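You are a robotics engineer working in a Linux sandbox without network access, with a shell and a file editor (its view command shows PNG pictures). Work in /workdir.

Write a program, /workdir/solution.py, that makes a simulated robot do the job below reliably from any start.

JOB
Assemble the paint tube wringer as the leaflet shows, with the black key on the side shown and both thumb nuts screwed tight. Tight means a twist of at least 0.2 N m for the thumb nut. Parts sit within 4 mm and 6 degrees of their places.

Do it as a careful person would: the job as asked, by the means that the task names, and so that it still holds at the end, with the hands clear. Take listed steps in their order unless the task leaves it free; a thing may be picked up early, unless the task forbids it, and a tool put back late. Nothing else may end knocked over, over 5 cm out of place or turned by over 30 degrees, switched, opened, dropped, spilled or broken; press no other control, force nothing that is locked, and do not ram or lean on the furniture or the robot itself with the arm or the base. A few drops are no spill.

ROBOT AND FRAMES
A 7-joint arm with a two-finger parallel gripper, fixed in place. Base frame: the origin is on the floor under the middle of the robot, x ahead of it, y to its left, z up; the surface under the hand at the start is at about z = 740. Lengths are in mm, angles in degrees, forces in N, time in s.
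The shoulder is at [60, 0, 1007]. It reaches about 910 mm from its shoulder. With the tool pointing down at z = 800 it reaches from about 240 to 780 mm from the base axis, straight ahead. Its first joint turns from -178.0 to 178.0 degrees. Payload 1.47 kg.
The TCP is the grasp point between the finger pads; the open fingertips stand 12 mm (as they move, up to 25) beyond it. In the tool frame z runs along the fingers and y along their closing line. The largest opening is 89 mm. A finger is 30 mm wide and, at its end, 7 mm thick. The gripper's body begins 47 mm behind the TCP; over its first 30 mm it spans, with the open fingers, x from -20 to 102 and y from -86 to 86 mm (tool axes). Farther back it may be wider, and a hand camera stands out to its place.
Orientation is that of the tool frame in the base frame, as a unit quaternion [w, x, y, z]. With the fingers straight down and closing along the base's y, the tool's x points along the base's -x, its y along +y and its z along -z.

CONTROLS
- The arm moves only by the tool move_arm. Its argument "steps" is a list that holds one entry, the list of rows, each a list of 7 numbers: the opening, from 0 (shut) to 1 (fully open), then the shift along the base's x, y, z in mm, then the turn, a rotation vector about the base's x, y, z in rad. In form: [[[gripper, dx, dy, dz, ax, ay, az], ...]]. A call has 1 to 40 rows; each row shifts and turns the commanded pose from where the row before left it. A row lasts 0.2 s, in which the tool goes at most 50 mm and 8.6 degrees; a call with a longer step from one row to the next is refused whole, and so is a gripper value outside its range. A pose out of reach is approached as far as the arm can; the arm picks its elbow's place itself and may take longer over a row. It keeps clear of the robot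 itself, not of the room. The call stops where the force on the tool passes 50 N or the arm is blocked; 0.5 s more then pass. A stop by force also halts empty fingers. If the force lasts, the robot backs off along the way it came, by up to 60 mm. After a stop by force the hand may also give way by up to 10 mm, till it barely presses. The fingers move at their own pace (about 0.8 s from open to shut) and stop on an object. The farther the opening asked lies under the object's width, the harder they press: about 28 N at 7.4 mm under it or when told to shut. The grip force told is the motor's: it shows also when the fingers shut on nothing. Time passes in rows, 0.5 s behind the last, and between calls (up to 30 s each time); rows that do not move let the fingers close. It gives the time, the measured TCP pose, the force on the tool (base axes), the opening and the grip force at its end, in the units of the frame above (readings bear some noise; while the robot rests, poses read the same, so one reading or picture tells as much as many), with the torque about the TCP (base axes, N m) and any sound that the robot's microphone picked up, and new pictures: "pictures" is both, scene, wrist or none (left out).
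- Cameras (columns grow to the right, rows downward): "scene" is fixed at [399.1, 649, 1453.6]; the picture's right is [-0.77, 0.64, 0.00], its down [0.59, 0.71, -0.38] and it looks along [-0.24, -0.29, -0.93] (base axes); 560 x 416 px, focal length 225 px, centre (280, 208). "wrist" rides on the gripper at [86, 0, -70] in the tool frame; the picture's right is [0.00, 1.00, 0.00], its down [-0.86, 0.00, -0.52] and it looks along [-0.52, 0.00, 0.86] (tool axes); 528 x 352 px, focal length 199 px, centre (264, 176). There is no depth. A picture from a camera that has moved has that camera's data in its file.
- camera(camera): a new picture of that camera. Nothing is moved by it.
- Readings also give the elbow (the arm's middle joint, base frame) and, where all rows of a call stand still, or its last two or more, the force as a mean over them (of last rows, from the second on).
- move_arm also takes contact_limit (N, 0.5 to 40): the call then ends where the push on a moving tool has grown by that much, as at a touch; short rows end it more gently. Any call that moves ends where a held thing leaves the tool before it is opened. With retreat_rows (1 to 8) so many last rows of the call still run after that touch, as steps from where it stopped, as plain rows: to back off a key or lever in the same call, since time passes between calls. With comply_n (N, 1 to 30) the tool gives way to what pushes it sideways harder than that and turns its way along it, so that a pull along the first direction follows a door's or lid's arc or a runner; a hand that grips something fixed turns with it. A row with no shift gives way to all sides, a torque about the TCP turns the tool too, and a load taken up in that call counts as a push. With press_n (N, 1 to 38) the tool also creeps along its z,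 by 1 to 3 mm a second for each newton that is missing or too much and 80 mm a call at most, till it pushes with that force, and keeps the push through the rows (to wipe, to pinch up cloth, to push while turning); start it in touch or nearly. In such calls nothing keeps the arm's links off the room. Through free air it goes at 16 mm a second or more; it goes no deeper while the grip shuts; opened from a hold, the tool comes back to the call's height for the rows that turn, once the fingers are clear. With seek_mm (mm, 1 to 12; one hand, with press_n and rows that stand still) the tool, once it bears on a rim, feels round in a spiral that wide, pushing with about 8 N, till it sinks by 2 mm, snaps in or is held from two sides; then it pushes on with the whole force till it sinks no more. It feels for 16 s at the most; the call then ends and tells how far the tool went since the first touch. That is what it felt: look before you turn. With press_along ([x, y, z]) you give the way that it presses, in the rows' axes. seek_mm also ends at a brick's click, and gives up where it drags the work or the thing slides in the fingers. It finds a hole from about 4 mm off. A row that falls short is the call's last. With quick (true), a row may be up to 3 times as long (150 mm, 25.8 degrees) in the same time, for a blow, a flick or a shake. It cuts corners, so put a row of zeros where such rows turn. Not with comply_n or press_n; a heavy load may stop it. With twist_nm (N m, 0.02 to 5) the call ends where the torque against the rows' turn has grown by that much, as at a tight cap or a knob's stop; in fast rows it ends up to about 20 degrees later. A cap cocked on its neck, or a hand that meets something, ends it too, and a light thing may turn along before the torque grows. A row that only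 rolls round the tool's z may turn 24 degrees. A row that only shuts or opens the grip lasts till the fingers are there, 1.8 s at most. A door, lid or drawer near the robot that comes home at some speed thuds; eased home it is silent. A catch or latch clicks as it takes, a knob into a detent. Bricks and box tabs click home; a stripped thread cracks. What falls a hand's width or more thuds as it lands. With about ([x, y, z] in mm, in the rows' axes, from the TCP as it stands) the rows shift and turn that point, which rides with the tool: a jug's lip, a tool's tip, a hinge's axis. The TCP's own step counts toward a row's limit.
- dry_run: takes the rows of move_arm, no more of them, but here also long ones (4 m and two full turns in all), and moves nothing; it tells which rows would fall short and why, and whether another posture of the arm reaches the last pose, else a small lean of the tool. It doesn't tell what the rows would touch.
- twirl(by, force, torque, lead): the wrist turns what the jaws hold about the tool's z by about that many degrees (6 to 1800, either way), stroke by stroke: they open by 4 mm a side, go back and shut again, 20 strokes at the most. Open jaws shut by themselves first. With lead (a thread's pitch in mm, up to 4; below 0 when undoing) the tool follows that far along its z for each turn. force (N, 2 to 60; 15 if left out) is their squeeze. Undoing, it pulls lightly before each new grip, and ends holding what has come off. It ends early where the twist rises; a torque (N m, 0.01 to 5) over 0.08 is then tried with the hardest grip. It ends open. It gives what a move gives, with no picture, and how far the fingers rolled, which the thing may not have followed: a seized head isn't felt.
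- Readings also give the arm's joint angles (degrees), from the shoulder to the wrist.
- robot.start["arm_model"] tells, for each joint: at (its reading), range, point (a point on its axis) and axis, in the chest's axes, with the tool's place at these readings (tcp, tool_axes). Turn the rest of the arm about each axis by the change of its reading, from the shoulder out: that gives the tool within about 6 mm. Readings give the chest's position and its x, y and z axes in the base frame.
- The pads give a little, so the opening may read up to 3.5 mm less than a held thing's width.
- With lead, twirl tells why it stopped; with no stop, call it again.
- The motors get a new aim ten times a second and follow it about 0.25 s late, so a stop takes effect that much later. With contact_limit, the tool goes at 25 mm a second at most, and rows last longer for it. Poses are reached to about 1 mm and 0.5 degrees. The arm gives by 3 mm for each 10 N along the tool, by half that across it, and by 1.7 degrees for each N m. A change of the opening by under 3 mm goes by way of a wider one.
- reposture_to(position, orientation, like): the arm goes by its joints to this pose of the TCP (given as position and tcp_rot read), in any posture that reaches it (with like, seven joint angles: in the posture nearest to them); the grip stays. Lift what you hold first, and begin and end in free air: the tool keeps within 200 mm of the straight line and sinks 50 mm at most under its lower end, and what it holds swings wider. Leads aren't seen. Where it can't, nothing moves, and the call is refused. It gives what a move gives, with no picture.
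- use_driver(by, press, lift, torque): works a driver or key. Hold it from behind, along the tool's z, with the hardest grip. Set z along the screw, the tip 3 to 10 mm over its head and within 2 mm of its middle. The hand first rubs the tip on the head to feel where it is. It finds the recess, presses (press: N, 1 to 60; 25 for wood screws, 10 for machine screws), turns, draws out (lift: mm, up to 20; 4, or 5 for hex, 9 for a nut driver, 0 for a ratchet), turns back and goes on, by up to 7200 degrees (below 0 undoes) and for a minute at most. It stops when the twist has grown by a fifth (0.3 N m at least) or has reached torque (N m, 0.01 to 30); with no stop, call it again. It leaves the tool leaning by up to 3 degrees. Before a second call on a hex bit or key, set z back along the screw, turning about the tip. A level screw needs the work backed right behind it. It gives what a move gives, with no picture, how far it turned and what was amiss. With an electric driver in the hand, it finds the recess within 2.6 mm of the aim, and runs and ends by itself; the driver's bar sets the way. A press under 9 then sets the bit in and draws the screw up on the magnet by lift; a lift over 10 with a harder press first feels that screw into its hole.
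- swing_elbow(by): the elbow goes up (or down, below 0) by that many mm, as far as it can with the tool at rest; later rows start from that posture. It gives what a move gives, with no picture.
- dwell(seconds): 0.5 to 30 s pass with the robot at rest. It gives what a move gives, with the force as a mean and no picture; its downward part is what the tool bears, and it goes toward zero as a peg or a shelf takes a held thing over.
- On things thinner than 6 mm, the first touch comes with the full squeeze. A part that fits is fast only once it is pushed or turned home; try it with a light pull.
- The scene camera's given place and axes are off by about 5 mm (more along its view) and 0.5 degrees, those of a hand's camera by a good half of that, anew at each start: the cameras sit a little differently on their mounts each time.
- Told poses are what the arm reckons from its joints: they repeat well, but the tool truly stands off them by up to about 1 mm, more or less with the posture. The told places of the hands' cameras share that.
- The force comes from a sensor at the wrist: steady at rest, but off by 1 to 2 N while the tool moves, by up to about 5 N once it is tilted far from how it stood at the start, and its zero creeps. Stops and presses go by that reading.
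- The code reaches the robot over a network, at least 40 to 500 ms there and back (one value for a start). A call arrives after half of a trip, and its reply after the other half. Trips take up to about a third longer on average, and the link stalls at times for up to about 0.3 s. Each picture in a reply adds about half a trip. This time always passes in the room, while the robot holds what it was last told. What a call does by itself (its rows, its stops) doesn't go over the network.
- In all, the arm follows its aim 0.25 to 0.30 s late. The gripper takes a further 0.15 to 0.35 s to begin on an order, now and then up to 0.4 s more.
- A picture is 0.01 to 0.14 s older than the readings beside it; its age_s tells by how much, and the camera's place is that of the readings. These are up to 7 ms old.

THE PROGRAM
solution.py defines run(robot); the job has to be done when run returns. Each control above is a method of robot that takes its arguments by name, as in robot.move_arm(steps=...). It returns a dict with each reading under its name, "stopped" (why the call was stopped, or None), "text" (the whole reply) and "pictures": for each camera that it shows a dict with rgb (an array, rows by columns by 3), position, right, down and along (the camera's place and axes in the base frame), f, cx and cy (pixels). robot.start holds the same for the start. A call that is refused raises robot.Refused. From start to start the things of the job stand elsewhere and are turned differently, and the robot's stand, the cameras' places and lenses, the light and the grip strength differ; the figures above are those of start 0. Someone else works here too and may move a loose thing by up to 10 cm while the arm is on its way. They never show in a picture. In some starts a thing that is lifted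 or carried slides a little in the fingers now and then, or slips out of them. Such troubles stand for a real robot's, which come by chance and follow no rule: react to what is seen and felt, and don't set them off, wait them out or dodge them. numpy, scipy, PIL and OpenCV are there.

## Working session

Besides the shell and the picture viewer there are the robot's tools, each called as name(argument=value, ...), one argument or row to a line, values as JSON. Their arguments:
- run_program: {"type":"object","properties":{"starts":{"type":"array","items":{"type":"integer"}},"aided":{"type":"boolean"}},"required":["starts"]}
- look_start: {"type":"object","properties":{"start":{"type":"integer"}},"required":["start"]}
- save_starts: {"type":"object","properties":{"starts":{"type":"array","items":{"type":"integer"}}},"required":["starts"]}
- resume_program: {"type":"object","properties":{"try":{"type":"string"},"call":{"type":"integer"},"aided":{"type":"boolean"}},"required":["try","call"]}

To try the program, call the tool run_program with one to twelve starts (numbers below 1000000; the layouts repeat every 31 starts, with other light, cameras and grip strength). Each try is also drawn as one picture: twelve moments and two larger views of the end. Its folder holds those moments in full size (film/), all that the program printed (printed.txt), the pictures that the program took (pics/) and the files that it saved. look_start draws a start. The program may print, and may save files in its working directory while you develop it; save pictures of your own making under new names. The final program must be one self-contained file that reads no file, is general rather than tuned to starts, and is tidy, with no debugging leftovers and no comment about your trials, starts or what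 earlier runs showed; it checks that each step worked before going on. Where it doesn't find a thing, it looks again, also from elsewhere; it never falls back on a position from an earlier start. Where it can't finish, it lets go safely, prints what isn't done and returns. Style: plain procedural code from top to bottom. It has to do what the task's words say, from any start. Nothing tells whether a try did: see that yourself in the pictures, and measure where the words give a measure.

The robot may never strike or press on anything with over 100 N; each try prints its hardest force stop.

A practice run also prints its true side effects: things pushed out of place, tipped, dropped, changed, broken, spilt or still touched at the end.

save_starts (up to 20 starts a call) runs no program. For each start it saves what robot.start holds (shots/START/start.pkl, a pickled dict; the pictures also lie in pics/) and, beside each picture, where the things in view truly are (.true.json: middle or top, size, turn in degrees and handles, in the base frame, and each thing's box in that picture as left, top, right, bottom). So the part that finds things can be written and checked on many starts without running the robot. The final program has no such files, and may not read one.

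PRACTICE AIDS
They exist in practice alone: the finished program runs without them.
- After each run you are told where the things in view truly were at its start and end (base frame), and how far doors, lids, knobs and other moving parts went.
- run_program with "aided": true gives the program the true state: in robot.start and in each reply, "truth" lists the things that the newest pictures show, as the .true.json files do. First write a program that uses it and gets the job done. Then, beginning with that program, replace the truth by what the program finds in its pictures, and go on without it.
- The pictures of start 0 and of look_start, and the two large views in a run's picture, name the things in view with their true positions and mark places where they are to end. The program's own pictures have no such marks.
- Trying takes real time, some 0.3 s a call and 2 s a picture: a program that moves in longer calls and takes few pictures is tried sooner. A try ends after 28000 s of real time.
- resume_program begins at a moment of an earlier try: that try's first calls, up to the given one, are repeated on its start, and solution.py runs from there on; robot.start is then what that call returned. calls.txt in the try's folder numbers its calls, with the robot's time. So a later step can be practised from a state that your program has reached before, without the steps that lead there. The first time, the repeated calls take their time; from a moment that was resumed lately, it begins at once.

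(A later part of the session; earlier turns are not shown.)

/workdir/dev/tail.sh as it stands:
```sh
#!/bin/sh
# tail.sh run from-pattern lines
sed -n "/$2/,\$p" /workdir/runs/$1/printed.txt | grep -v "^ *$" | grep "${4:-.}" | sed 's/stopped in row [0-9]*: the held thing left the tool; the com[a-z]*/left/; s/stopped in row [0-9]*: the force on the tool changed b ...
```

```bash
cd /workdir && cat dev/build.sh && wc -l src/*.py && sh dev/tail.sh 033_start42 "==" 30
```

```text
#!/bin/sh
cd /workdir; cat src/*.py dev/devlib.py $1 > solution.py; python3 -m py_compile solution.py
  152 src/a_head.py
  128 src/b_move.py
  155 src/c_shapes.py
  253 src/d_see.py
  346 src/e_find.py
  148 src/f_plan.py
  312 src/g_work.py
 1494 total
 == bridge plate 796.7
 stock thu 0.80 (130 -56 7 t0); bri 0.74 (47 123 22 t139);
 grasp
 ASIDE
 PUSH [-37.15 114. 33.97] 20.0 [50. 0.08 -0. ]
 pushed None [-0.4, -0.3, -0.7]
 == bridge plate 856.8
 stock bri 0.75 (94 129 23 t139);
 grasp
 ASIDE 15.6 55.42 60.22 1.0 [ 20. -160. 16.]
 pre None 0.8 [-0.3 -2.17 -0.12 0.03 -0.05 -0.01]
 multi 0.83 [ 0.5 2.32 -1.45 0.28 -0.16 -0. ] TRUE [-0.3 -0.8 2.2] {'yaw': -49.0, 'tilt': 139}
 shut 5.9 0.75 [ 0.3 0.75 -0.77 -0.16 -0.39 -0.25] TRUE [-1. -1.8 -0.8] {'tilt': 140}
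 in hand 5.9 1.17 [-0. -0.29 1.28 -0.07 4.86 0.3 ] TRUE [-1.3 -1.6 -0.8] {'tilt': 139}
 in hand 5.9 -1.66 [-1. -0.08 -0.19 0.04 -0.8 0.03] TRUE [-2.2 -0.3 1.7] {'tilt': 35}
 set down touch [-0.17 -0.02 0.41 0.28 0.03 -0.1 ]
 == bridge plate 908.1
 stock bri 0.88 (14 -162 -0 t0); thu 0.83 (130 -55 7 t0); thu 0.80 (133 -143 7 t0);
 grasp 1.56 0.02 0.0 0.0
 pre None 0.7 [-0.69 0.38 0.08 -0. -0.03 0.33]
 multi 0.84 [ 0.56 -0.23 0.05 0.04 0.05 -0.45] TRUE [ 0.2 -0.6 -0.1] {'yaw': 80.0, 'tilt': 0}
 shut 14.0 0.79 [ 0.11 0.01 -0.15 0.13 -0.02 0.2 ] TRUE [ 0.3 -0.7 0.1] {'tilt': 0}
 in hand 14.0 0.08 [-0.14 0. 0.25 0. -0.1 -0.04] TRUE [ 0.6 -0. 0.4] {'tilt': 0}
 in hand 14.0 0.1 [-0.25 -0.09 0.4 0.03 -0.28 0.01] TRUE [ 0.9 -0.4 -0. ] {'tilt': 0}
 frame 0.94 [-0.18 0.06 -0.01 -0.01 -0.01 -0.03]
 lowered [0 0] None [-0.22 -0.11 0.08] [-0.7, -1.4, 3.1]
 sits 0.66 [-0.16 0.25 -0.12 0.4 -0.13 -0.21] TRUE [-0. -0.5 -0. ] {'yaw': 135.0, 'tilt': 0}
saved end 983.9
END fitted 5 t 983.9 real 240 cpu 50
```

```bash
cd /workdir && cat src/a_head.py src/b_move.py src/c_shapes.py
```

```text
"""Assemble the paint tube wringer: two rollers, two bearing blocks, the bridge plate, two thumb nuts.

Everything is found with the wrist camera by fitting simple solid models to its pictures.
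Lengths are in mm and angles in degrees; a pose is a 4 x 4 matrix.
"""
from contextlib import suppress
from functools import lru_cache
from itertools import combinations, product
from types import SimpleNamespace

import cv2
import numpy as np
from scipy.ndimage import maximum_filter1d
from scipy.spatial.transform import Rotation

TABLE = 740.0
SHOULDER = np.array([60.0, 0.0, 1007.0])
FULL_OPENING = 89.0
TRAVEL_Z = TABLE + 180
UP, LEVEL = np.array([0.0, 0.0, 1.0]), np.array([1.0, 1.0, 0.0])
UPPER_ARM, FOREARM, FOREARM_KINK, WRIST_OFFSET, FLANGE = 297.7, 351.2, np.radians(12.75), 76.0, 246.5
MOST_STRETCH = 645.0


def first(entry):
    return entry[0]


# ---------------------------------------------------------------- poses

def pose(place=(0, 0, 0), turn=(0, 0, 0)):
    """A pose from a place and a rotation vector."""
    T = np.eye(4)
    T[:3, :3] = cv2.Rodrigues(np.radians(np.asarray(turn, float)))[0]
    T[:3, 3] = place
    return T


def apply(T, points):
    return np.asarray(points, float) @ T[:3, :3].T + T[:3, 3]


def inverse(T):
    return np.linalg.inv(T)


def shifted(T, by):
    return pose(by) @ T


def at_height(T, z):
    return shifted(T, UP * (z - T[2, 3]))


def backed(T, by):
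    return T @ pose((0, 0, -by))


def apart(A, B):
    return np.linalg.norm(A[:3, 3] - B[:3, 3])


def level_distance(a, b):
    return np.linalg.norm(a[:2] - b[:2])


def turn_between(A, B):
    """The rotation vector, in base axes, that takes pose A's axes to pose B's."""
    return Rotation.from_matrix(B[:3, :3] @ A[:3, :3].T).as_rotvec(degrees=True)


def yaw_of(T):
    return np.degrees(np.arctan2(T[1, 0], T[0, 0]))


def direction(angle):
    return np.array([np.cos(np.radians(angle)), np.sin(np.radians(angle)), 0.0])


def polar(place):
    """Level distance and bearing of a place from the shoulder."""
    x, y = place[0] - SHOULDER[0], place[1] - SHOULDER[1]
    return np.hypot(x, y), np.degrees(np.arctan2(y, x))


def from_polar(radius, bearing, z):
    return SHOULDER * LEVEL + radius * direction(bearing) + z * UP


def tool_pose(place, heading, lean=(0, 0, 0)):
    """Fingers down with the camera facing along heading, then leant by a level rotation vector."""
    return pose(place, lean) @ pose(turn=UP * heading) @ pose(turn=(0, 180, 0))


def heading_and_lean(T):
    axis = np.cross(-UP, T[:3, 2])
    size = np.linalg.norm(axis)
    lean = axis / max(size, 1e-9) * np.degrees(np.arctan2(size, -T[2, 2]))
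    return yaw_of(pose(turn=-lean) @ T @ pose(turn=(0, 180, 0))), lean


def lean_of(T):
    return np.degrees(np.arccos(np.clip(-T[..., 2, 2], -1, 1)))


def dot(a, b):
    return np.sum(a * b, axis=-1, keepdims=True)


def unit(vectors):
    return vectors / np.maximum(np.sqrt(dot(vectors, vectors)), 1e-9)


def wrist_spin(T):
    """What the last joint would read with the tool at T, if it did not lean. Takes arrays of poses too."""
    x, _, z, place = np.moveaxis(T[..., :3, :], -1, 0)
    back, out = x + x[..., 2:] / (1.000001 - z[..., 2:]) * (z - UP), (place - SHOULDER) * LEVEL
    return np.degrees(np.arctan2(np.cross(back, out)[..., 2], dot(back, out)[..., 0]))


def posture(T):
    """With the tool at T and the elbow up: the way from shoulder to wrist, and the last three joints' angles."""
    x, y, z, place = np.moveaxis(T[..., :3, :], -1, 0)
    flange = place - FLANGE * z - SHOULDER
    forearm = unit(flange * LEVEL)
    for _ in range(5):
        offset = unit(forearm - dot(forearm, z) * z)
        wrist = flange - WRIST_OFFSET * offset
        stretch, out = np.sqrt(dot(wrist, wrist)), unit(wrist * LEVEL)
        corner = np.arccos(np.clip((FOREARM ** 2 + stretch ** 2 - UPPER_ARM ** 2) / (2 * FOREARM * stretch), -1, 1))
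        slope = np.arcsin(wrist[..., 2:] / stretch) - corner - FOREARM_KINK
        forearm = np.cos(slope) * out + np.sin(slope) * UP
    twist = np.degrees(np.arccos(np.clip(dot(unit(np.cross(forearm, z)), np.cross(UP, out)), -1, 1)))[..., 0]
    bend = np.degrees(np.arccos(np.clip(dot(forearm, z), -1, 1)))[..., 0]
    spin = wrist_spin(T)
    last = spin + (np.degrees(np.arctan2(-dot(offset, y), dot(offset, x)))[..., 0] - spin + 180) % 360 - 180
    return stretch[..., 0], twist, bend, last


def in_reach(T):
    """Whether the arm gets to T without being stretched, folded up or near a stop of its wrist."""
    stretch, twist, bend, last = posture(T)
    return (200 < stretch) & (stretch < MOST_STRETCH) & (twist < 100) & (bend > 8) & (np.abs([last, wrist_spin(T)]).max(axis=0) < 160)


def drawn_in(T):
    """T, brought as much nearer to the shoulder as the arm needs."""
    while posture(T)[0] > MOST_STRETCH:
        T = shifted(T, -4 * direction(polar(T[:3, 3])[1]))
    return T


# ---------------------------------------------------------------- moving the arm

FELL_SHORT = "the arm fell short"


def told_pose(reply):
    w, x, y, z = reply["tcp_rot"]
    return pose(reply["position"], Rotation.from_quat([x, y, z, w]).as_rotvec(degrees=True))


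def take_reply(job, reply, aim=None):
    """Keep track of the commanded pose: near the aim after a whole move, else where the tool stands."""
    job.reply = reply
    job.tool = told_pose(reply) @ job.bias
    if aim is None or reply["stopped"] or np.linalg.norm(job.tool[:3, 3] - aim[:3, 3]) > 3:
        job.aim = job.tool.copy()
    else:
        job.aim = pose(turn=0.25 * turn_between(aim, job.tool)) @ aim
        job.aim[:3, 3] = 0.75 * aim[:3, 3] + 0.25 * job.tool[:3, 3]


def follow(job, poses, **options):
    """Go through the poses, a row for each. Returns why the arm stopped, or None."""
    for start in range(0, len(poses), 40):
        rows, last = [], job.aim
        for T in poses[start:start + 40]:
            turn = np.radians(turn_between(last, T))
            rows.append([job.grip, *(T[:3, 3] - last[:3, 3]).tolist(), *turn.tolist()])
            last = T
        take_reply(job, job.robot.move_arm(steps=[rows], **options), last)
        if job.reply["stopped"]:
            return job.reply["stopped"]
        if apart(job.tool, last) > 8:
            dbg("SHORT", delta(last, job.tool), job.reply["joint angles"], job.reply["text"][:300])  # DEV
            return FELL_SHORT
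    return None


def line(A, B, step, turn_step=6):
    """Poses along the straight way from A to B, at most step mm and turn_step degrees apart."""
    shift, turn = B[:3, 3] - A[:3, 3], turn_between(A, B)
    count = int(max(np.linalg.norm(shift) / step, np.linalg.norm(turn) / turn_step)) + 1
    poses = []
    for part in np.arange(1, count + 1) / count:
        T = pose(turn=part * turn) @ A
        T[:3, 3] = A[:3, 3] + part * shift
        poses.append(T)
    return poses


def arc(A, B, spin, step):
    """Poses from A to B round the shoulder, turning the way that keeps the last joint off its stops."""
    ends = []
    for T in (A, B):
        ends.append(np.r_[polar(T[:3, 3]), T[2, 3], wrist_spin(T), heading_and_lean(T)[1]])
    ends[0][3] += 360 * np.round((spin - ends[0][3]) / 360)
    change = ends[1] - ends[0]
    length = np.linalg.norm([change[0], np.radians(change[1]) * max(ends[0][0], ends[1][0]), change[2]])
    turn = abs(change[1] - change[3]) + np.linalg.norm(change[4:])
    count = int(max(length / step, turn / 7.5)) + 1
    poses = []
    for part in np.arange(1, count + 1) / count:
        radius, bearing, z, spin, *lean = ends[0] + part * change
        poses.append(tool_pose(from_polar(radius, bearing, z), bearing - spin - 180, lean))
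    return poses


def move(job, T, step=20, **options):
    return follow(job, line(job.aim, T, step), **options)


def rise(job):
    return move(job, drawn_in(at_height(job.aim, TRAVEL_Z))) if job.aim[2, 3] < TRAVEL_Z - 1 else None


def unwind(job):
    """Go high up, ease the first joint, and bring the arm by its joints back to its plain posture."""
    bearing = float(polar(job.tool[:3, 3])[1] - 15 * np.sign(job.reply["joint angles"][0]))
    T = tool_pose(from_polar(470, bearing, TABLE + 330), bearing + 180)
    x, y, z, w = Rotation.from_matrix(T[:3, :3]).as_quat().tolist()
    dbg("UNWIND", job.reply["joint angles"])  # DEV
    rise(job)
    move(job, T, 30)
    with suppress(job.robot.Refused):
        take_reply(job, job.robot.reposture_to(position=T[:3, 3].tolist(), orientation=[w, x, y, z],
                                               like=[bearing, 0, 0, 100, 0, 80, 0]))


def travel(job, T):
    """Go up, over everything on the table, and down to T. Returns why the arm stopped, or None."""
    over = T if T[2, 3] > TRAVEL_Z - 1 else drawn_in(at_height(T, TRAVEL_Z))
    sideways = direction(polar(job.tool[:3, 3] - FLANGE * job.tool[:3, 2])[1] + 90)
    stop = None
    for _ in range(2):
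        if stop or abs((job.reply["elbow"] - SHOULDER) @ sideways) > 170:
            unwind(job)
        start = job.aim if job.aim[2, 3] > TRAVEL_Z - 1 else drawn_in(at_height(job.aim, TRAVEL_Z))
        stop = follow(job, line(job.aim, start, 25) + arc(start, over, job.reply["joint angles"][6], 40) + line(over, T, 20))
        if stop != FELL_SHORT:
            break
    return stop


def settle(job, T):
    """Go to T and take out what the arm stays short of it."""
    stop = move(job, T, 8)
    for _ in range(3):
        miss = T[:3, 3] - job.tool[:3, 3]
        if stop or np.hypot(*miss[:2]) < 0.25:
            break
        stop = follow(job, [shifted(job.aim, miss)])
    return stop


def roll(job, by, **options):
    """Set the fingers, then turn the tool about its own axis; above 0 is clockwise, seen from behind."""
    count = int(abs(by) / 23) + 1
    turn = np.radians(job.aim[:3, 2] * by / count).tolist()
    rows = [[job.grip, 0, 0, 0, 0, 0, 0]] + [[job.grip, 0, 0, 0, *turn]] * count
    take_reply(job, job.robot.move_arm(steps=[rows], **options), job.aim @ pose(turn=UP * by))
    return job.reply["stopped"]


def set_opening(job, width):
    job.grip = float(np.clip(width / FULL_OPENING, 0, 1))
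    follow(job, [job.aim])


# ---------------------------------------------------------------- shapes
# A shape is a list of solids. A solid fills the box from lo to hi, or is the cylinder along one
# axis inside that box. A hole is only a rim to be seen. Plain solids lack the thing's colour;
# vague ones only take up room and have no edges to be matched.

def box(xs, ys, zs, plain=False, vague=False):
    lo, hi = np.sort(np.array([xs, ys, zs], float), axis=1).T
    return SimpleNamespace(lo=lo, hi=hi, axis=None, hole=False, plain=plain, vague=vague)


def upright(x, y, radius, zs, plain=False, hole=False):
    solid = box((x - radius, x + radius), (y - radius, y + radius), zs, plain)
    solid.axis, solid.hole = 2, hole
    return solid


def shaft(xs, radius):
    solid = box(xs, (-radius, radius), (-radius, radius))
    solid.axis = 0
    return solid


def both(size):
    return -size, size


# The frame's x runs along the rollers toward the key's side; its white table lies toward -y.
POST_TOP, STUD_TOP = 100.0, 120.7
STUDS = [(50.0, -17.0), (-50.0, 17.0)]
FRAME = [box(both(80), (-74.7, 40.2), (0, 5.8)), box(both(39.7), (-69.6, -20.2), (5.8, 40), plain=True)]
for side in (1, -1):
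    FRAME += [box((side * 44.6, side * 55.5), ys, (5.8, top))
              for ys, top in (((-27.4, -6.2), POST_TOP), ((-6.2, 6.2), 28.8), ((6.2, 27.4), POST_TOP))]
FRAME += [upright(x, y, 2.4, (POST_TOP, STUD_TOP), plain=True) for x, y in STUDS]

CRADLE = [box(both(64), both(65), (0, 4))] + [box((s * 45, s * 55), both(65), (4, 22)) for s in (1, -1)]
RIMMED_ROLLER = [shaft(both(62), 4.8), shaft(both(40.4), 12.8), shaft((40.4, 43), 15.3), shaft((-43, -40.4), 15.3)]
KEY = [box((71, 88.3), both(22), both(2.6), plain=True), box((62, 73), both(22.5), both(3.1), plain=True, vague=True)]
KEY_ROLLER = [shaft(both(62), 5), shaft(both(37.2), 13), shaft(both(38.8), 11.6)] + KEY
BLOCK = [box(both(7.25), both(4.8), both(16.5))] + [box((s * 7.25, s * 10.25), both(10.8), both(16.5)) for s in (1, -1)]
PLATE = [box(both(62), both(28), (0, 5.8)), box(both(21.5), both(5.7), (5.8, 24))]
PLATE += [upright(x, y, 3.8, (0, 5.8), hole=True) for x, y in STUDS]
NUT = [upright(0, 0, 12.4, (-2.9, 7)), upright(0, 0, 7.8, (-7, -2.9)), upright(0, 0, 3.15, both(7), hole=True)]
LEAFLET, LEAFLET_REST = [box(both(210), (0, 300), (-4, 0))], pose(UP * 5, (60, 0, 0))


def tip_reach(opening):
    """How far the fingertips stand beyond the TCP."""
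    return np.interp(opening, [0, 12, 27, 40, 62, 89], [24.3, 25.1, 25.1, 24.1, 20.8, 12.3])


def hand_shape(opening):
    """The fingers (first four solids), their links, the gripper's body and its camera."""
    tip, half = tip_reach(opening), opening / 2
    shape = []
    for thick, wide, zs in ((7, 15, (tip - 10, tip)), (12.5, 15, (tip - 41, tip - 10)),
                            (24, 14, (tip - 55, tip - 41)), (min(50, 86 - half), 12, (-85, tip - 55))):
        shape += [box(both(wide), (s * half, s * (half + thick)), zs) for s in (1, -1)]
    return shape + [box(both(23), both(52), (-80, -47)), box(both(37), both(52), (-250, -80)),
                    box((-56, -37), both(20), (-124, -83)), box((70, 105), both(16), (-100, -64)),
                    box((37, 80), both(6), (-125, -90))]


def corners(solid):
    """Points whose hull is the solid."""
    if solid.axis is None:
        unit = np.array(list(np.ndindex(2, 2, 2)), float)
    else:
        angle = np.tile(np.linspace(0, 2 * np.pi, 16, endpoint=False), 2)
        unit = np.c_[np.repeat([0, 1], 16), 0.5 + 0.5 * np.cos(angle), 0.5 + 0.5 * np.sin(angle)]
        unit = np.roll(unit, solid.axis, axis=1)
    return solid.lo + unit * (solid.hi - solid.lo)


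def outline(shape, eye, step):
    """Points on a shape's edges and contours as seen from eye, with the edges' directions."""
    points, tangents = [], []
    for solid in (solid for solid in shape if not solid.vague):
        size, middle = solid.hi - solid.lo, (solid.hi + solid.lo) / 2
        for a in range(3) if solid.axis is None else [solid.axis]:
            e0, e1, e2 = np.roll(np.eye(3), -a, axis=0)
            if solid.axis is None:
                offsets = [(s * e1 + t * e2) * size / 2 for s in (1, -1) for t in (1, -1)]
            else:
                radius, seen = size @ e1 / 2, eye - middle
                angle = np.linspace(0, 2 * np.pi, max(16, int(8 * radius / step)), endpoint=False)[:, None]
                for end in [np.sign(seen[a])] if solid.hole else [1, -1]:
                    points.append(middle + end * e0 * size / 2 + radius * (np.cos(angle) * e1 + np.sin(angle) * e2))
                    tangents.append(np.cos(angle) * e2 - np.sin(angle) * e1)
                distance, offsets = np.hypot(seen @ e1, seen @ e2), []
                if not solid.hole and distance > radius:
                    angles = np.arctan2(seen @ e2, seen @ e1) + np.arccos(radius / distance) * np.array([1, -1])
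                    offsets = [radius * (np.cos(t) * e1 + np.sin(t) * e2) for t in angles]
            count = int(max(size[a] - 2, 0) / step) + 1
            along = ((np.arange(count) + 0.5) / count - 0.5)[:, None] * max(size[a] - 2, 0) * e0
            for offset in offsets:
                points.append(middle + offset + along)
                tangents.append(np.tile(e0, (count, 1)))
    return np.vstack(points), np.vstack(tangents)


def screened(shape, eye, points, grow):
    """Which points the shape, grown by so much all round, hides from eye (all in the shape's axes)."""
    rays = points - eye
    rays[np.abs(rays) < 1e-9] = 1e-9
    hidden = np.zeros(len(points), bool)
    for solid in shape:
        if solid.hole:
            continue
        near, far = np.sort([(solid.lo - grow - eye) / rays, (solid.hi + grow - eye) / rays], axis=0)
        enter, leave = near.max(axis=1), far.min(axis=1)
        if solid.axis is not None:
            across = [a for a in range(3) if a != solid.axis]
            start, way = (eye - (solid.lo + solid.hi) / 2)[across], rays[:, across]
            radius = (solid.hi - solid.lo)[across[0]] / 2 + grow
            a, b = (way ** 2).sum(axis=1), way @ start
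            root = np.sqrt(np.maximum(b * b - a * (start @ start - radius ** 2), 0))
            enter, leave = np.maximum(enter, (-b - root) / a), np.minimum(leave, (root - b) / a)
        hidden |= (enter < leave) & (enter < 1) & (enter > 0)
    return hidden


def skin(shape, step, grow=0):
    """Points all over a shape's solids, each grown by so much all round."""
    points = []
    for solid in (solid for solid in shape if not solid.hole):
        half = np.maximum((solid.hi - solid.lo) / 2 + grow, 0.1)
        unit = np.stack(np.meshgrid(*[np.linspace(-1, 1, int(2 * size / step) + 2) for size in half]), -1).reshape(-1, 3)
        unit = unit[(np.abs(unit) == 1).any(axis=1)]
        if solid.axis is not None:
            across = np.arange(3) != solid.axis
            unit[:, across] /= np.maximum(np.linalg.norm(unit[:, across], axis=1, keepdims=True), 1)
        points.append((solid.lo + solid.hi) / 2 + unit * half)
    return np.vstack(points)


def gap(points, things, enough=10.0):
    """The least distance from the points to the things, but no more than enough."""
    least = enough
    for thing in things:
        solids = [solid for solid in thing.shape if not solid.hole]
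        lo, hi = np.min([solid.lo for solid in solids], axis=0), np.max([solid.hi for solid in solids], axis=0)
        top = apply(thing.pose, (lo + hi) / 2)[2] + np.abs(thing.pose[2, :3]) @ (hi - lo) / 2
        local = apply(inverse(thing.pose), points[points[:, 2] < top + enough])
        local = local[((local > lo - enough) & (local < hi + enough)).all(axis=1)]
        for solid in solids if len(local) else []:
            off, half = np.abs(local - (solid.lo + solid.hi) / 2), (solid.hi - solid.lo) / 2
            out = off - half
            if solid.axis is not None:
                a, b = (solid.axis + 1) % 3, (solid.axis + 2) % 3
                out[:, a], out[:, b] = np.hypot(off[:, a], off[:, b]) - half[a], 0
            least = min(least, np.linalg.norm(np.maximum(out, 0), axis=1).min())
    return least
```

```bash
cd /workdir && cat src/d_see.py
```

```text
# ---------------------------------------------------------------- pictures

NEAREST = 20.0


def colour_maps(rgb):
    """Where the picture is red paint, brass, wood, fluted metal or black, judged against its greys."""
    soft = cv2.GaussianBlur(rgb, (0, 0), 0.7)
    top = soft.max(axis=2)
    greys = soft[(soft.min(axis=2) > 0.72 * top) & (top > 50) & (top < 250)]
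    grey = np.median(greys, axis=0) if len(greys) > 500 else np.full(3, 128.0)
    balanced = (soft * grey.mean() / grey).astype(np.float32)
    hue, _, value = cv2.split(cv2.cvtColor(balanced, cv2.COLOR_RGB2HSV))
    hue = (hue + 180) % 360 - 180
    tint = (value - balanced.min(axis=2)) / (value + 15)
    light = rgb.mean(axis=2)
    ripple = np.abs(light - cv2.GaussianBlur(light, (0, 0), 1.5)) * (cv2.dilate(tint, np.ones((3, 3))) < 0.25)
    return {"red": (np.abs(hue) < 17) & (tint > 0.17),
            "brass": (hue > 34) & (hue < 66) & (tint > 0.2),
            "wood": (hue > 15) & (hue < 40) & (tint > 0.25),
            "metal": (cv2.GaussianBlur(ripple, (0, 0), 2) > 0.03 * grey.mean()) & (tint < 0.25),
            "black": (value < 0.7 * grey.mean()) & (tint < 0.25)}


def make_view(picture, tool, opening):
    told = pose(picture["position"])
    told[:3, :3] = Rotation.from_matrix(np.c_[picture["right"], picture["down"], picture["along"]]).as_matrix()
    rgb = picture["rgb"].astype(np.float32)
    return SimpleNamespace(rgb=rgb, maps=colour_maps(rgb), told=told, camera=told, f=picture["f"],
                           centre=np.array([picture["cx"], picture["cy"]]) - 0.5,
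                           tool=tool, hand=hand_shape(opening)[:9])


def look(job):
    """A fresh picture from the wrist camera at rest. The tool's pose is then reckoned from the camera's."""
    follow(job, [job.aim], pictures="wrist")
    view = make_view(job.reply["pictures"]["wrist"], job.tool, job.reply["opening"])
    view.camera = view.told @ job.mount
    if job.tool_from_camera is not None:
        view.tool = view.told @ job.tool_from_camera
        change = inverse(job.tool) @ view.tool
        job.bias, job.aim, job.tool = job.bias @ change, job.aim @ change, view.tool
    job.view = view
    note(job)  # DEV
    return view


def project(view, points):
    local = apply(inverse(view.camera), points)
    return view.centre + view.f * local[..., :2] / np.maximum(local[..., 2:], 1.0)


def on_level(view, pixel, z):
    """The point at height z that shows at this pixel."""
    ray = view.camera[:3, :3] @ np.r_[(np.asarray(pixel) - view.centre) / view.f, 1]
    return view.camera[:3, 3] + ray * (z - view.camera[2, 3]) / min(ray[2], -0.05)


def paint(view, shape, T, plain=1):
    """The shape's silhouette: 1 for its coloured solids, plain for the others."""
    mask = np.zeros(view.rgb.shape[:2], np.uint8)
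    solids = [(apply(T, corners(solid)), solid.plain) for solid in shape if not solid.hole]
    for points, is_plain in sorted(solids, key=lambda solid: solid[0][:, 2].max()):
        depth = apply(inverse(view.camera), points)[:, 2:] - NEAREST
        ahead = depth[:, 0] > 0
        if ahead.any():
            part = depth[ahead] / (depth[ahead] - depth[~ahead, None])
            cut = points[ahead] + part * (points[~ahead, None] - points[ahead])
            pixels = project(view, np.vstack([points[ahead], cut.reshape(-1, 3)]))
            cv2.fillConvexPoly(mask, cv2.convexHull((16 * pixels).astype(np.int32)), plain if is_plain else 1, shift=4)
    return mask


def clear_from(eye, points, screens, grow=0.5):
    """Which points none of the screens hides from eye."""
    clear = np.ones(len(points), bool)
    for thing in screens:
        back = inverse(thing.pose)
        clear &= ~screened(thing.shape, apply(back, eye), apply(back, points), grow)
    return clear


def in_sight(view, points, screens):
    """Which points are inside the picture and behind neither the hand nor one of the screens."""
    pixels, eye, hand = project(view, points), view.camera[:3, 3], SimpleNamespace(shape=view.hand, pose=view.tool)
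    inside = ((pixels > 4) & (pixels < np.array(view.rgb.shape[1::-1]) - 5)).all(axis=1)
    return inside & clear_from(eye, points, [hand], 1.5) & clear_from(eye, points, screens)


def match_edges(view, shape, T, span, screens):
    """Look across each visible model edge, up to span pixels, for an edge in the picture."""
    eye = apply(inverse(T), view.camera[:3, 3])
    local, tangents = outline(shape, eye, 2.5 * np.linalg.norm(eye) / view.f)
    points = apply(T, local)
    pixels = project(view, points)
    along = project(view, apply(T, local + 0.1 * tangents)) - pixels
    length = np.linalg.norm(along, axis=1)
    keep = ~screened(shape, eye, local, -0.15) & in_sight(view, points, screens)
    keep &= length > 0.025 * view.f / np.linalg.norm(eye)
    points, pixels, along = points[keep], pixels[keep], along[keep] / length[keep, None]
    normals = along[:, ::-1] * [-1, 1]
    if not keep.any():
        return points, normals, np.zeros(0), np.zeros(0)
    steps = np.arange(-span - 1, span + 1.01, 0.5)
    profile = 0
    for aside in (-1, 0, 1):
        at = (pixels[:, None] + steps[:, None] * normals[:, None] + aside * along[:, None]).astype(np.float32)
        profile = profile + cv2.remap(view.rgb, at, None, cv2.INTER_CUBIC, borderMode=cv2.BORDER_REPLICATE) / 3
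    slope = np.linalg.norm(profile[:, 2:] - profile[:, :-2], axis=2)
    before, here, after, steps = slope[:, :-2], slope[:, 1:-1], slope[:, 2:], steps[2:-2]
    merit = here * (here >= after) * (here > before) * np.exp(-(steps / span) ** 2)
    best = np.arange(len(points)), merit.argmax(axis=1)
    bend = np.minimum(before[best] - 2 * here[best] + after[best], -1e-6)
    offsets = steps[best[1]] + np.clip(0.25 * (before[best] - after[best]) / bend, -0.5, 0.5)
    weights = np.minimum(here[best] / 40, 1) * (here[best] > 8) * (merit[best] > 0)
    return points, normals, offsets, weights


def fit(views, shape, T, play, spans=(4, 3, 2, 1.5, 1.5), screens=(), axes=np.eye(4), mount_play=None):
    """Move a shape till its edges lie on those in the views. Returns its pose and the share of edges that do.

    play gives how far off T may be: three shifts and three turns, along the given axes. With
    mount_play the camera's place on its mount is adjusted too, in the views themselves.
    """
    spread = np.maximum(np.r_[play, np.zeros(6) if mount_play is None else mount_play], 1e-4)
    total, basis, share = np.zeros(12), axes[:3, :3], 0.0
    for span in spans:
        slopes, offsets, weights = [], [], []
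        for view in views:
            points, normals, offset, weight = match_edges(view, shape, T, span, screens)
            local = apply(inverse(view.camera), points)
            pull = np.c_[normals, -(normals * local[:, :2]).sum(axis=1) / local[:, 2]] * view.f / local[:, 2:]
            in_base = pull @ view.camera[:3, :3].T
            slopes.append(np.c_[in_base @ basis, np.radians(np.cross(points - T[:3, 3], in_base) @ basis),
                                -pull, -np.radians(np.cross(local, pull))])
            offsets.append(offset)
            weights.append(weight)
        slopes, offsets, weights = np.vstack(slopes), np.concatenate(offsets), np.concatenate(weights)
        if len(offsets) < 15:
            return T, 0.0
        change = np.zeros(12)
        for _ in range(6):
            trust = weights / (1 + ((offsets - slopes @ change) / max(0.5, span / 4)) ** 2)
            normal = slopes.T @ (slopes * trust[:, None]) + np.diag(4 / spread ** 2)
            change = np.linalg.solve(normal, slopes.T @ (trust * offsets) - 4 * total / spread ** 2)
        total += change
        share = np.mean((np.abs(offsets - slopes @ change) < 0.8) & (weights > 0))
        place = T[:3, 3] + basis @ change[:3]
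        T = pose(turn=basis @ change[3:6]) @ T
        T[:3, 3] = place
        if mount_play is not None:
            for view in views:
                view.camera = view.camera @ pose(change[6:9], change[9:])
    return T, share


def best_fit(views, shape, starts, *settings, **options):
    """The best of the fits from several starting poses."""
    return max((fit(views, shape, T, *settings, **options) for T in starts), key=lambda entry: entry[1])


def screen_off(view, screens):
    """Note for each colour the pixels that tell nothing about a loose thing of that colour.

    These are the hand's and the screens', but for those that show a colour which their screen lacks.
    """
    def cover(shape, T):
        return cv2.dilate(paint(view, shape, T), np.ones((5, 5))) > 0

    hand = cover(view.hand, view.tool)
    view.blind = {colour: hand.copy() for colour in view.maps}
    for thing in screens:
        covered = cover(thing.shape, thing.pose)
        for colour, blind in view.blind.items():
            blind |= covered if thing.kind.colour in (colour, "all") else covered & ~view.maps[colour]


def overlap(view, kind, T, slide=0):
    """How well a thing's silhouette covers its colour and nothing else, sliding it by up to so many pixels.

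    Returns the best score, 0 to 1, and the place that goes with it.
    """
    mask = paint(view, kind.shape, T, plain=0)
    if cv2.countNonZero(mask) < 40:
        return 0.0, T[:3, 3]
    around = cv2.dilate(mask, np.ones((9, 9)))
    left, top, width, height = cv2.boundingRect(around)
    inside, around = (m[top:top + height, left:left + width].astype(np.float32) for m in (mask, around))
    window = np.s_[top:top + height + 2 * slide, left:left + width + 2 * slide]
    known = np.pad(~view.blind[kind.colour], slide)[window].astype(np.float32)
    coloured = known * np.pad(view.maps[kind.colour], slide)[window]
    hits = cv2.matchTemplate(coloured, inside, cv2.TM_CCORR)
    area = np.maximum(cv2.matchTemplate(known, inside, cv2.TM_CCORR), 0.75 * inside.sum())
    scores = hits / (area + cv2.matchTemplate(coloured, around, cv2.TM_CCORR) - hits)
    _, score, _, where = cv2.minMaxLoc(scores)
    return score, on_level(view, project(view, T[:3, 3]) + where - slide, T[2, 3])


def patches(view, kind):
    """The middles, just above the table, of the patches that have a kind's colour and about its area."""
    mask = (view.maps[kind.colour] & ~view.blind[kind.colour]).astype(np.uint8)
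    mask = cv2.morphologyEx(cv2.morphologyEx(mask, cv2.MORPH_OPEN, np.ones((3, 3))), cv2.MORPH_CLOSE, np.ones((3, 3)))
    _, _, stats, middles = cv2.connectedComponentsWithStats(mask)
    places = []
    for pixels, middle in zip(stats[1:, cv2.CC_STAT_AREA], middles[1:]):
        place = on_level(view, middle, TABLE + 15)
        distance = np.linalg.norm(place - view.camera[:3, 3])
        area = pixels * apply(inverse(view.camera), place)[2] ** 3 / distance / view.f ** 2
        if kind.area[0] < area < kind.area[1] and distance < 2 * (view.camera[2, 3] - TABLE):
            places.append(place)
    return places


def search(view, kind, rest, symmetry, place):
    """The best score and pose of a kind of thing that rests on the table near a place in the given way."""
    def lying(at, yaw):
        return pose((at[0], at[1], TABLE), UP * yaw) @ rest

    slide = int(0.35 * kind.size * view.f / apply(inverse(view.camera), place)[2]) + 3
    score, yaw = 0.0, 0
    for angles in (range(0, symmetry, 12), (0, -4, 4), (0, -2, 2)):
        tries = [(*overlap(view, kind, lying(place, yaw + turn), slide), yaw + turn)
                 for turn in angles if turn == 0 or symmetry > 1]
        score, place, yaw = max(tries, key=first)
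        slide = slide // 2 + 1
    return score, lying(place, yaw)


def meeting_point(views, places):
    """Where the lines of sight from each view to its place come together, and by how much they miss."""
    eyes = [view.camera[:3, 3] for view in views]
    across = [np.eye(3) - np.outer(ray, ray) / (ray @ ray) for ray in np.subtract(places, eyes)]
    point = np.linalg.lstsq(np.vstack(across), np.concatenate([A @ eye for A, eye in zip(across, eyes)]), rcond=None)[0]
    return point, max(np.linalg.norm(A @ (point - eye)) for A, eye in zip(across, eyes))


def search_askew(views, kind, place):
    """The few likeliest poses of a kind of thing that lies near a place in any way at all."""
    def tried(T, slide):
        scores, places = zip(*[overlap(view, kind, T, slide) for view in views])
        point, miss = meeting_point(views, places)
        return np.mean(scores) - miss / 100, pose(point - T[:3, 3]) @ T

    chance = np.random.default_rng(0)
    ways = Rotation.from_quat(chance.normal(size=(300, 4))).as_rotvec(degrees=True)
    best = sorted((tried(pose(place, way), kind.size // 5 + 3) for way in ways), key=first)[-10:]
    best += [tried(T @ pose(turn=(180, 0, 0)), 8) for _, T in best[-5:]]
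    for spread in (12, 8, 5):
        best = [max([entry] + [tried(entry[1] @ pose(turn=turn), 5) for turn in chance.normal(0, spread, (10, 3))], key=first)
                for entry in best]
    return [T for _, T in best]
```

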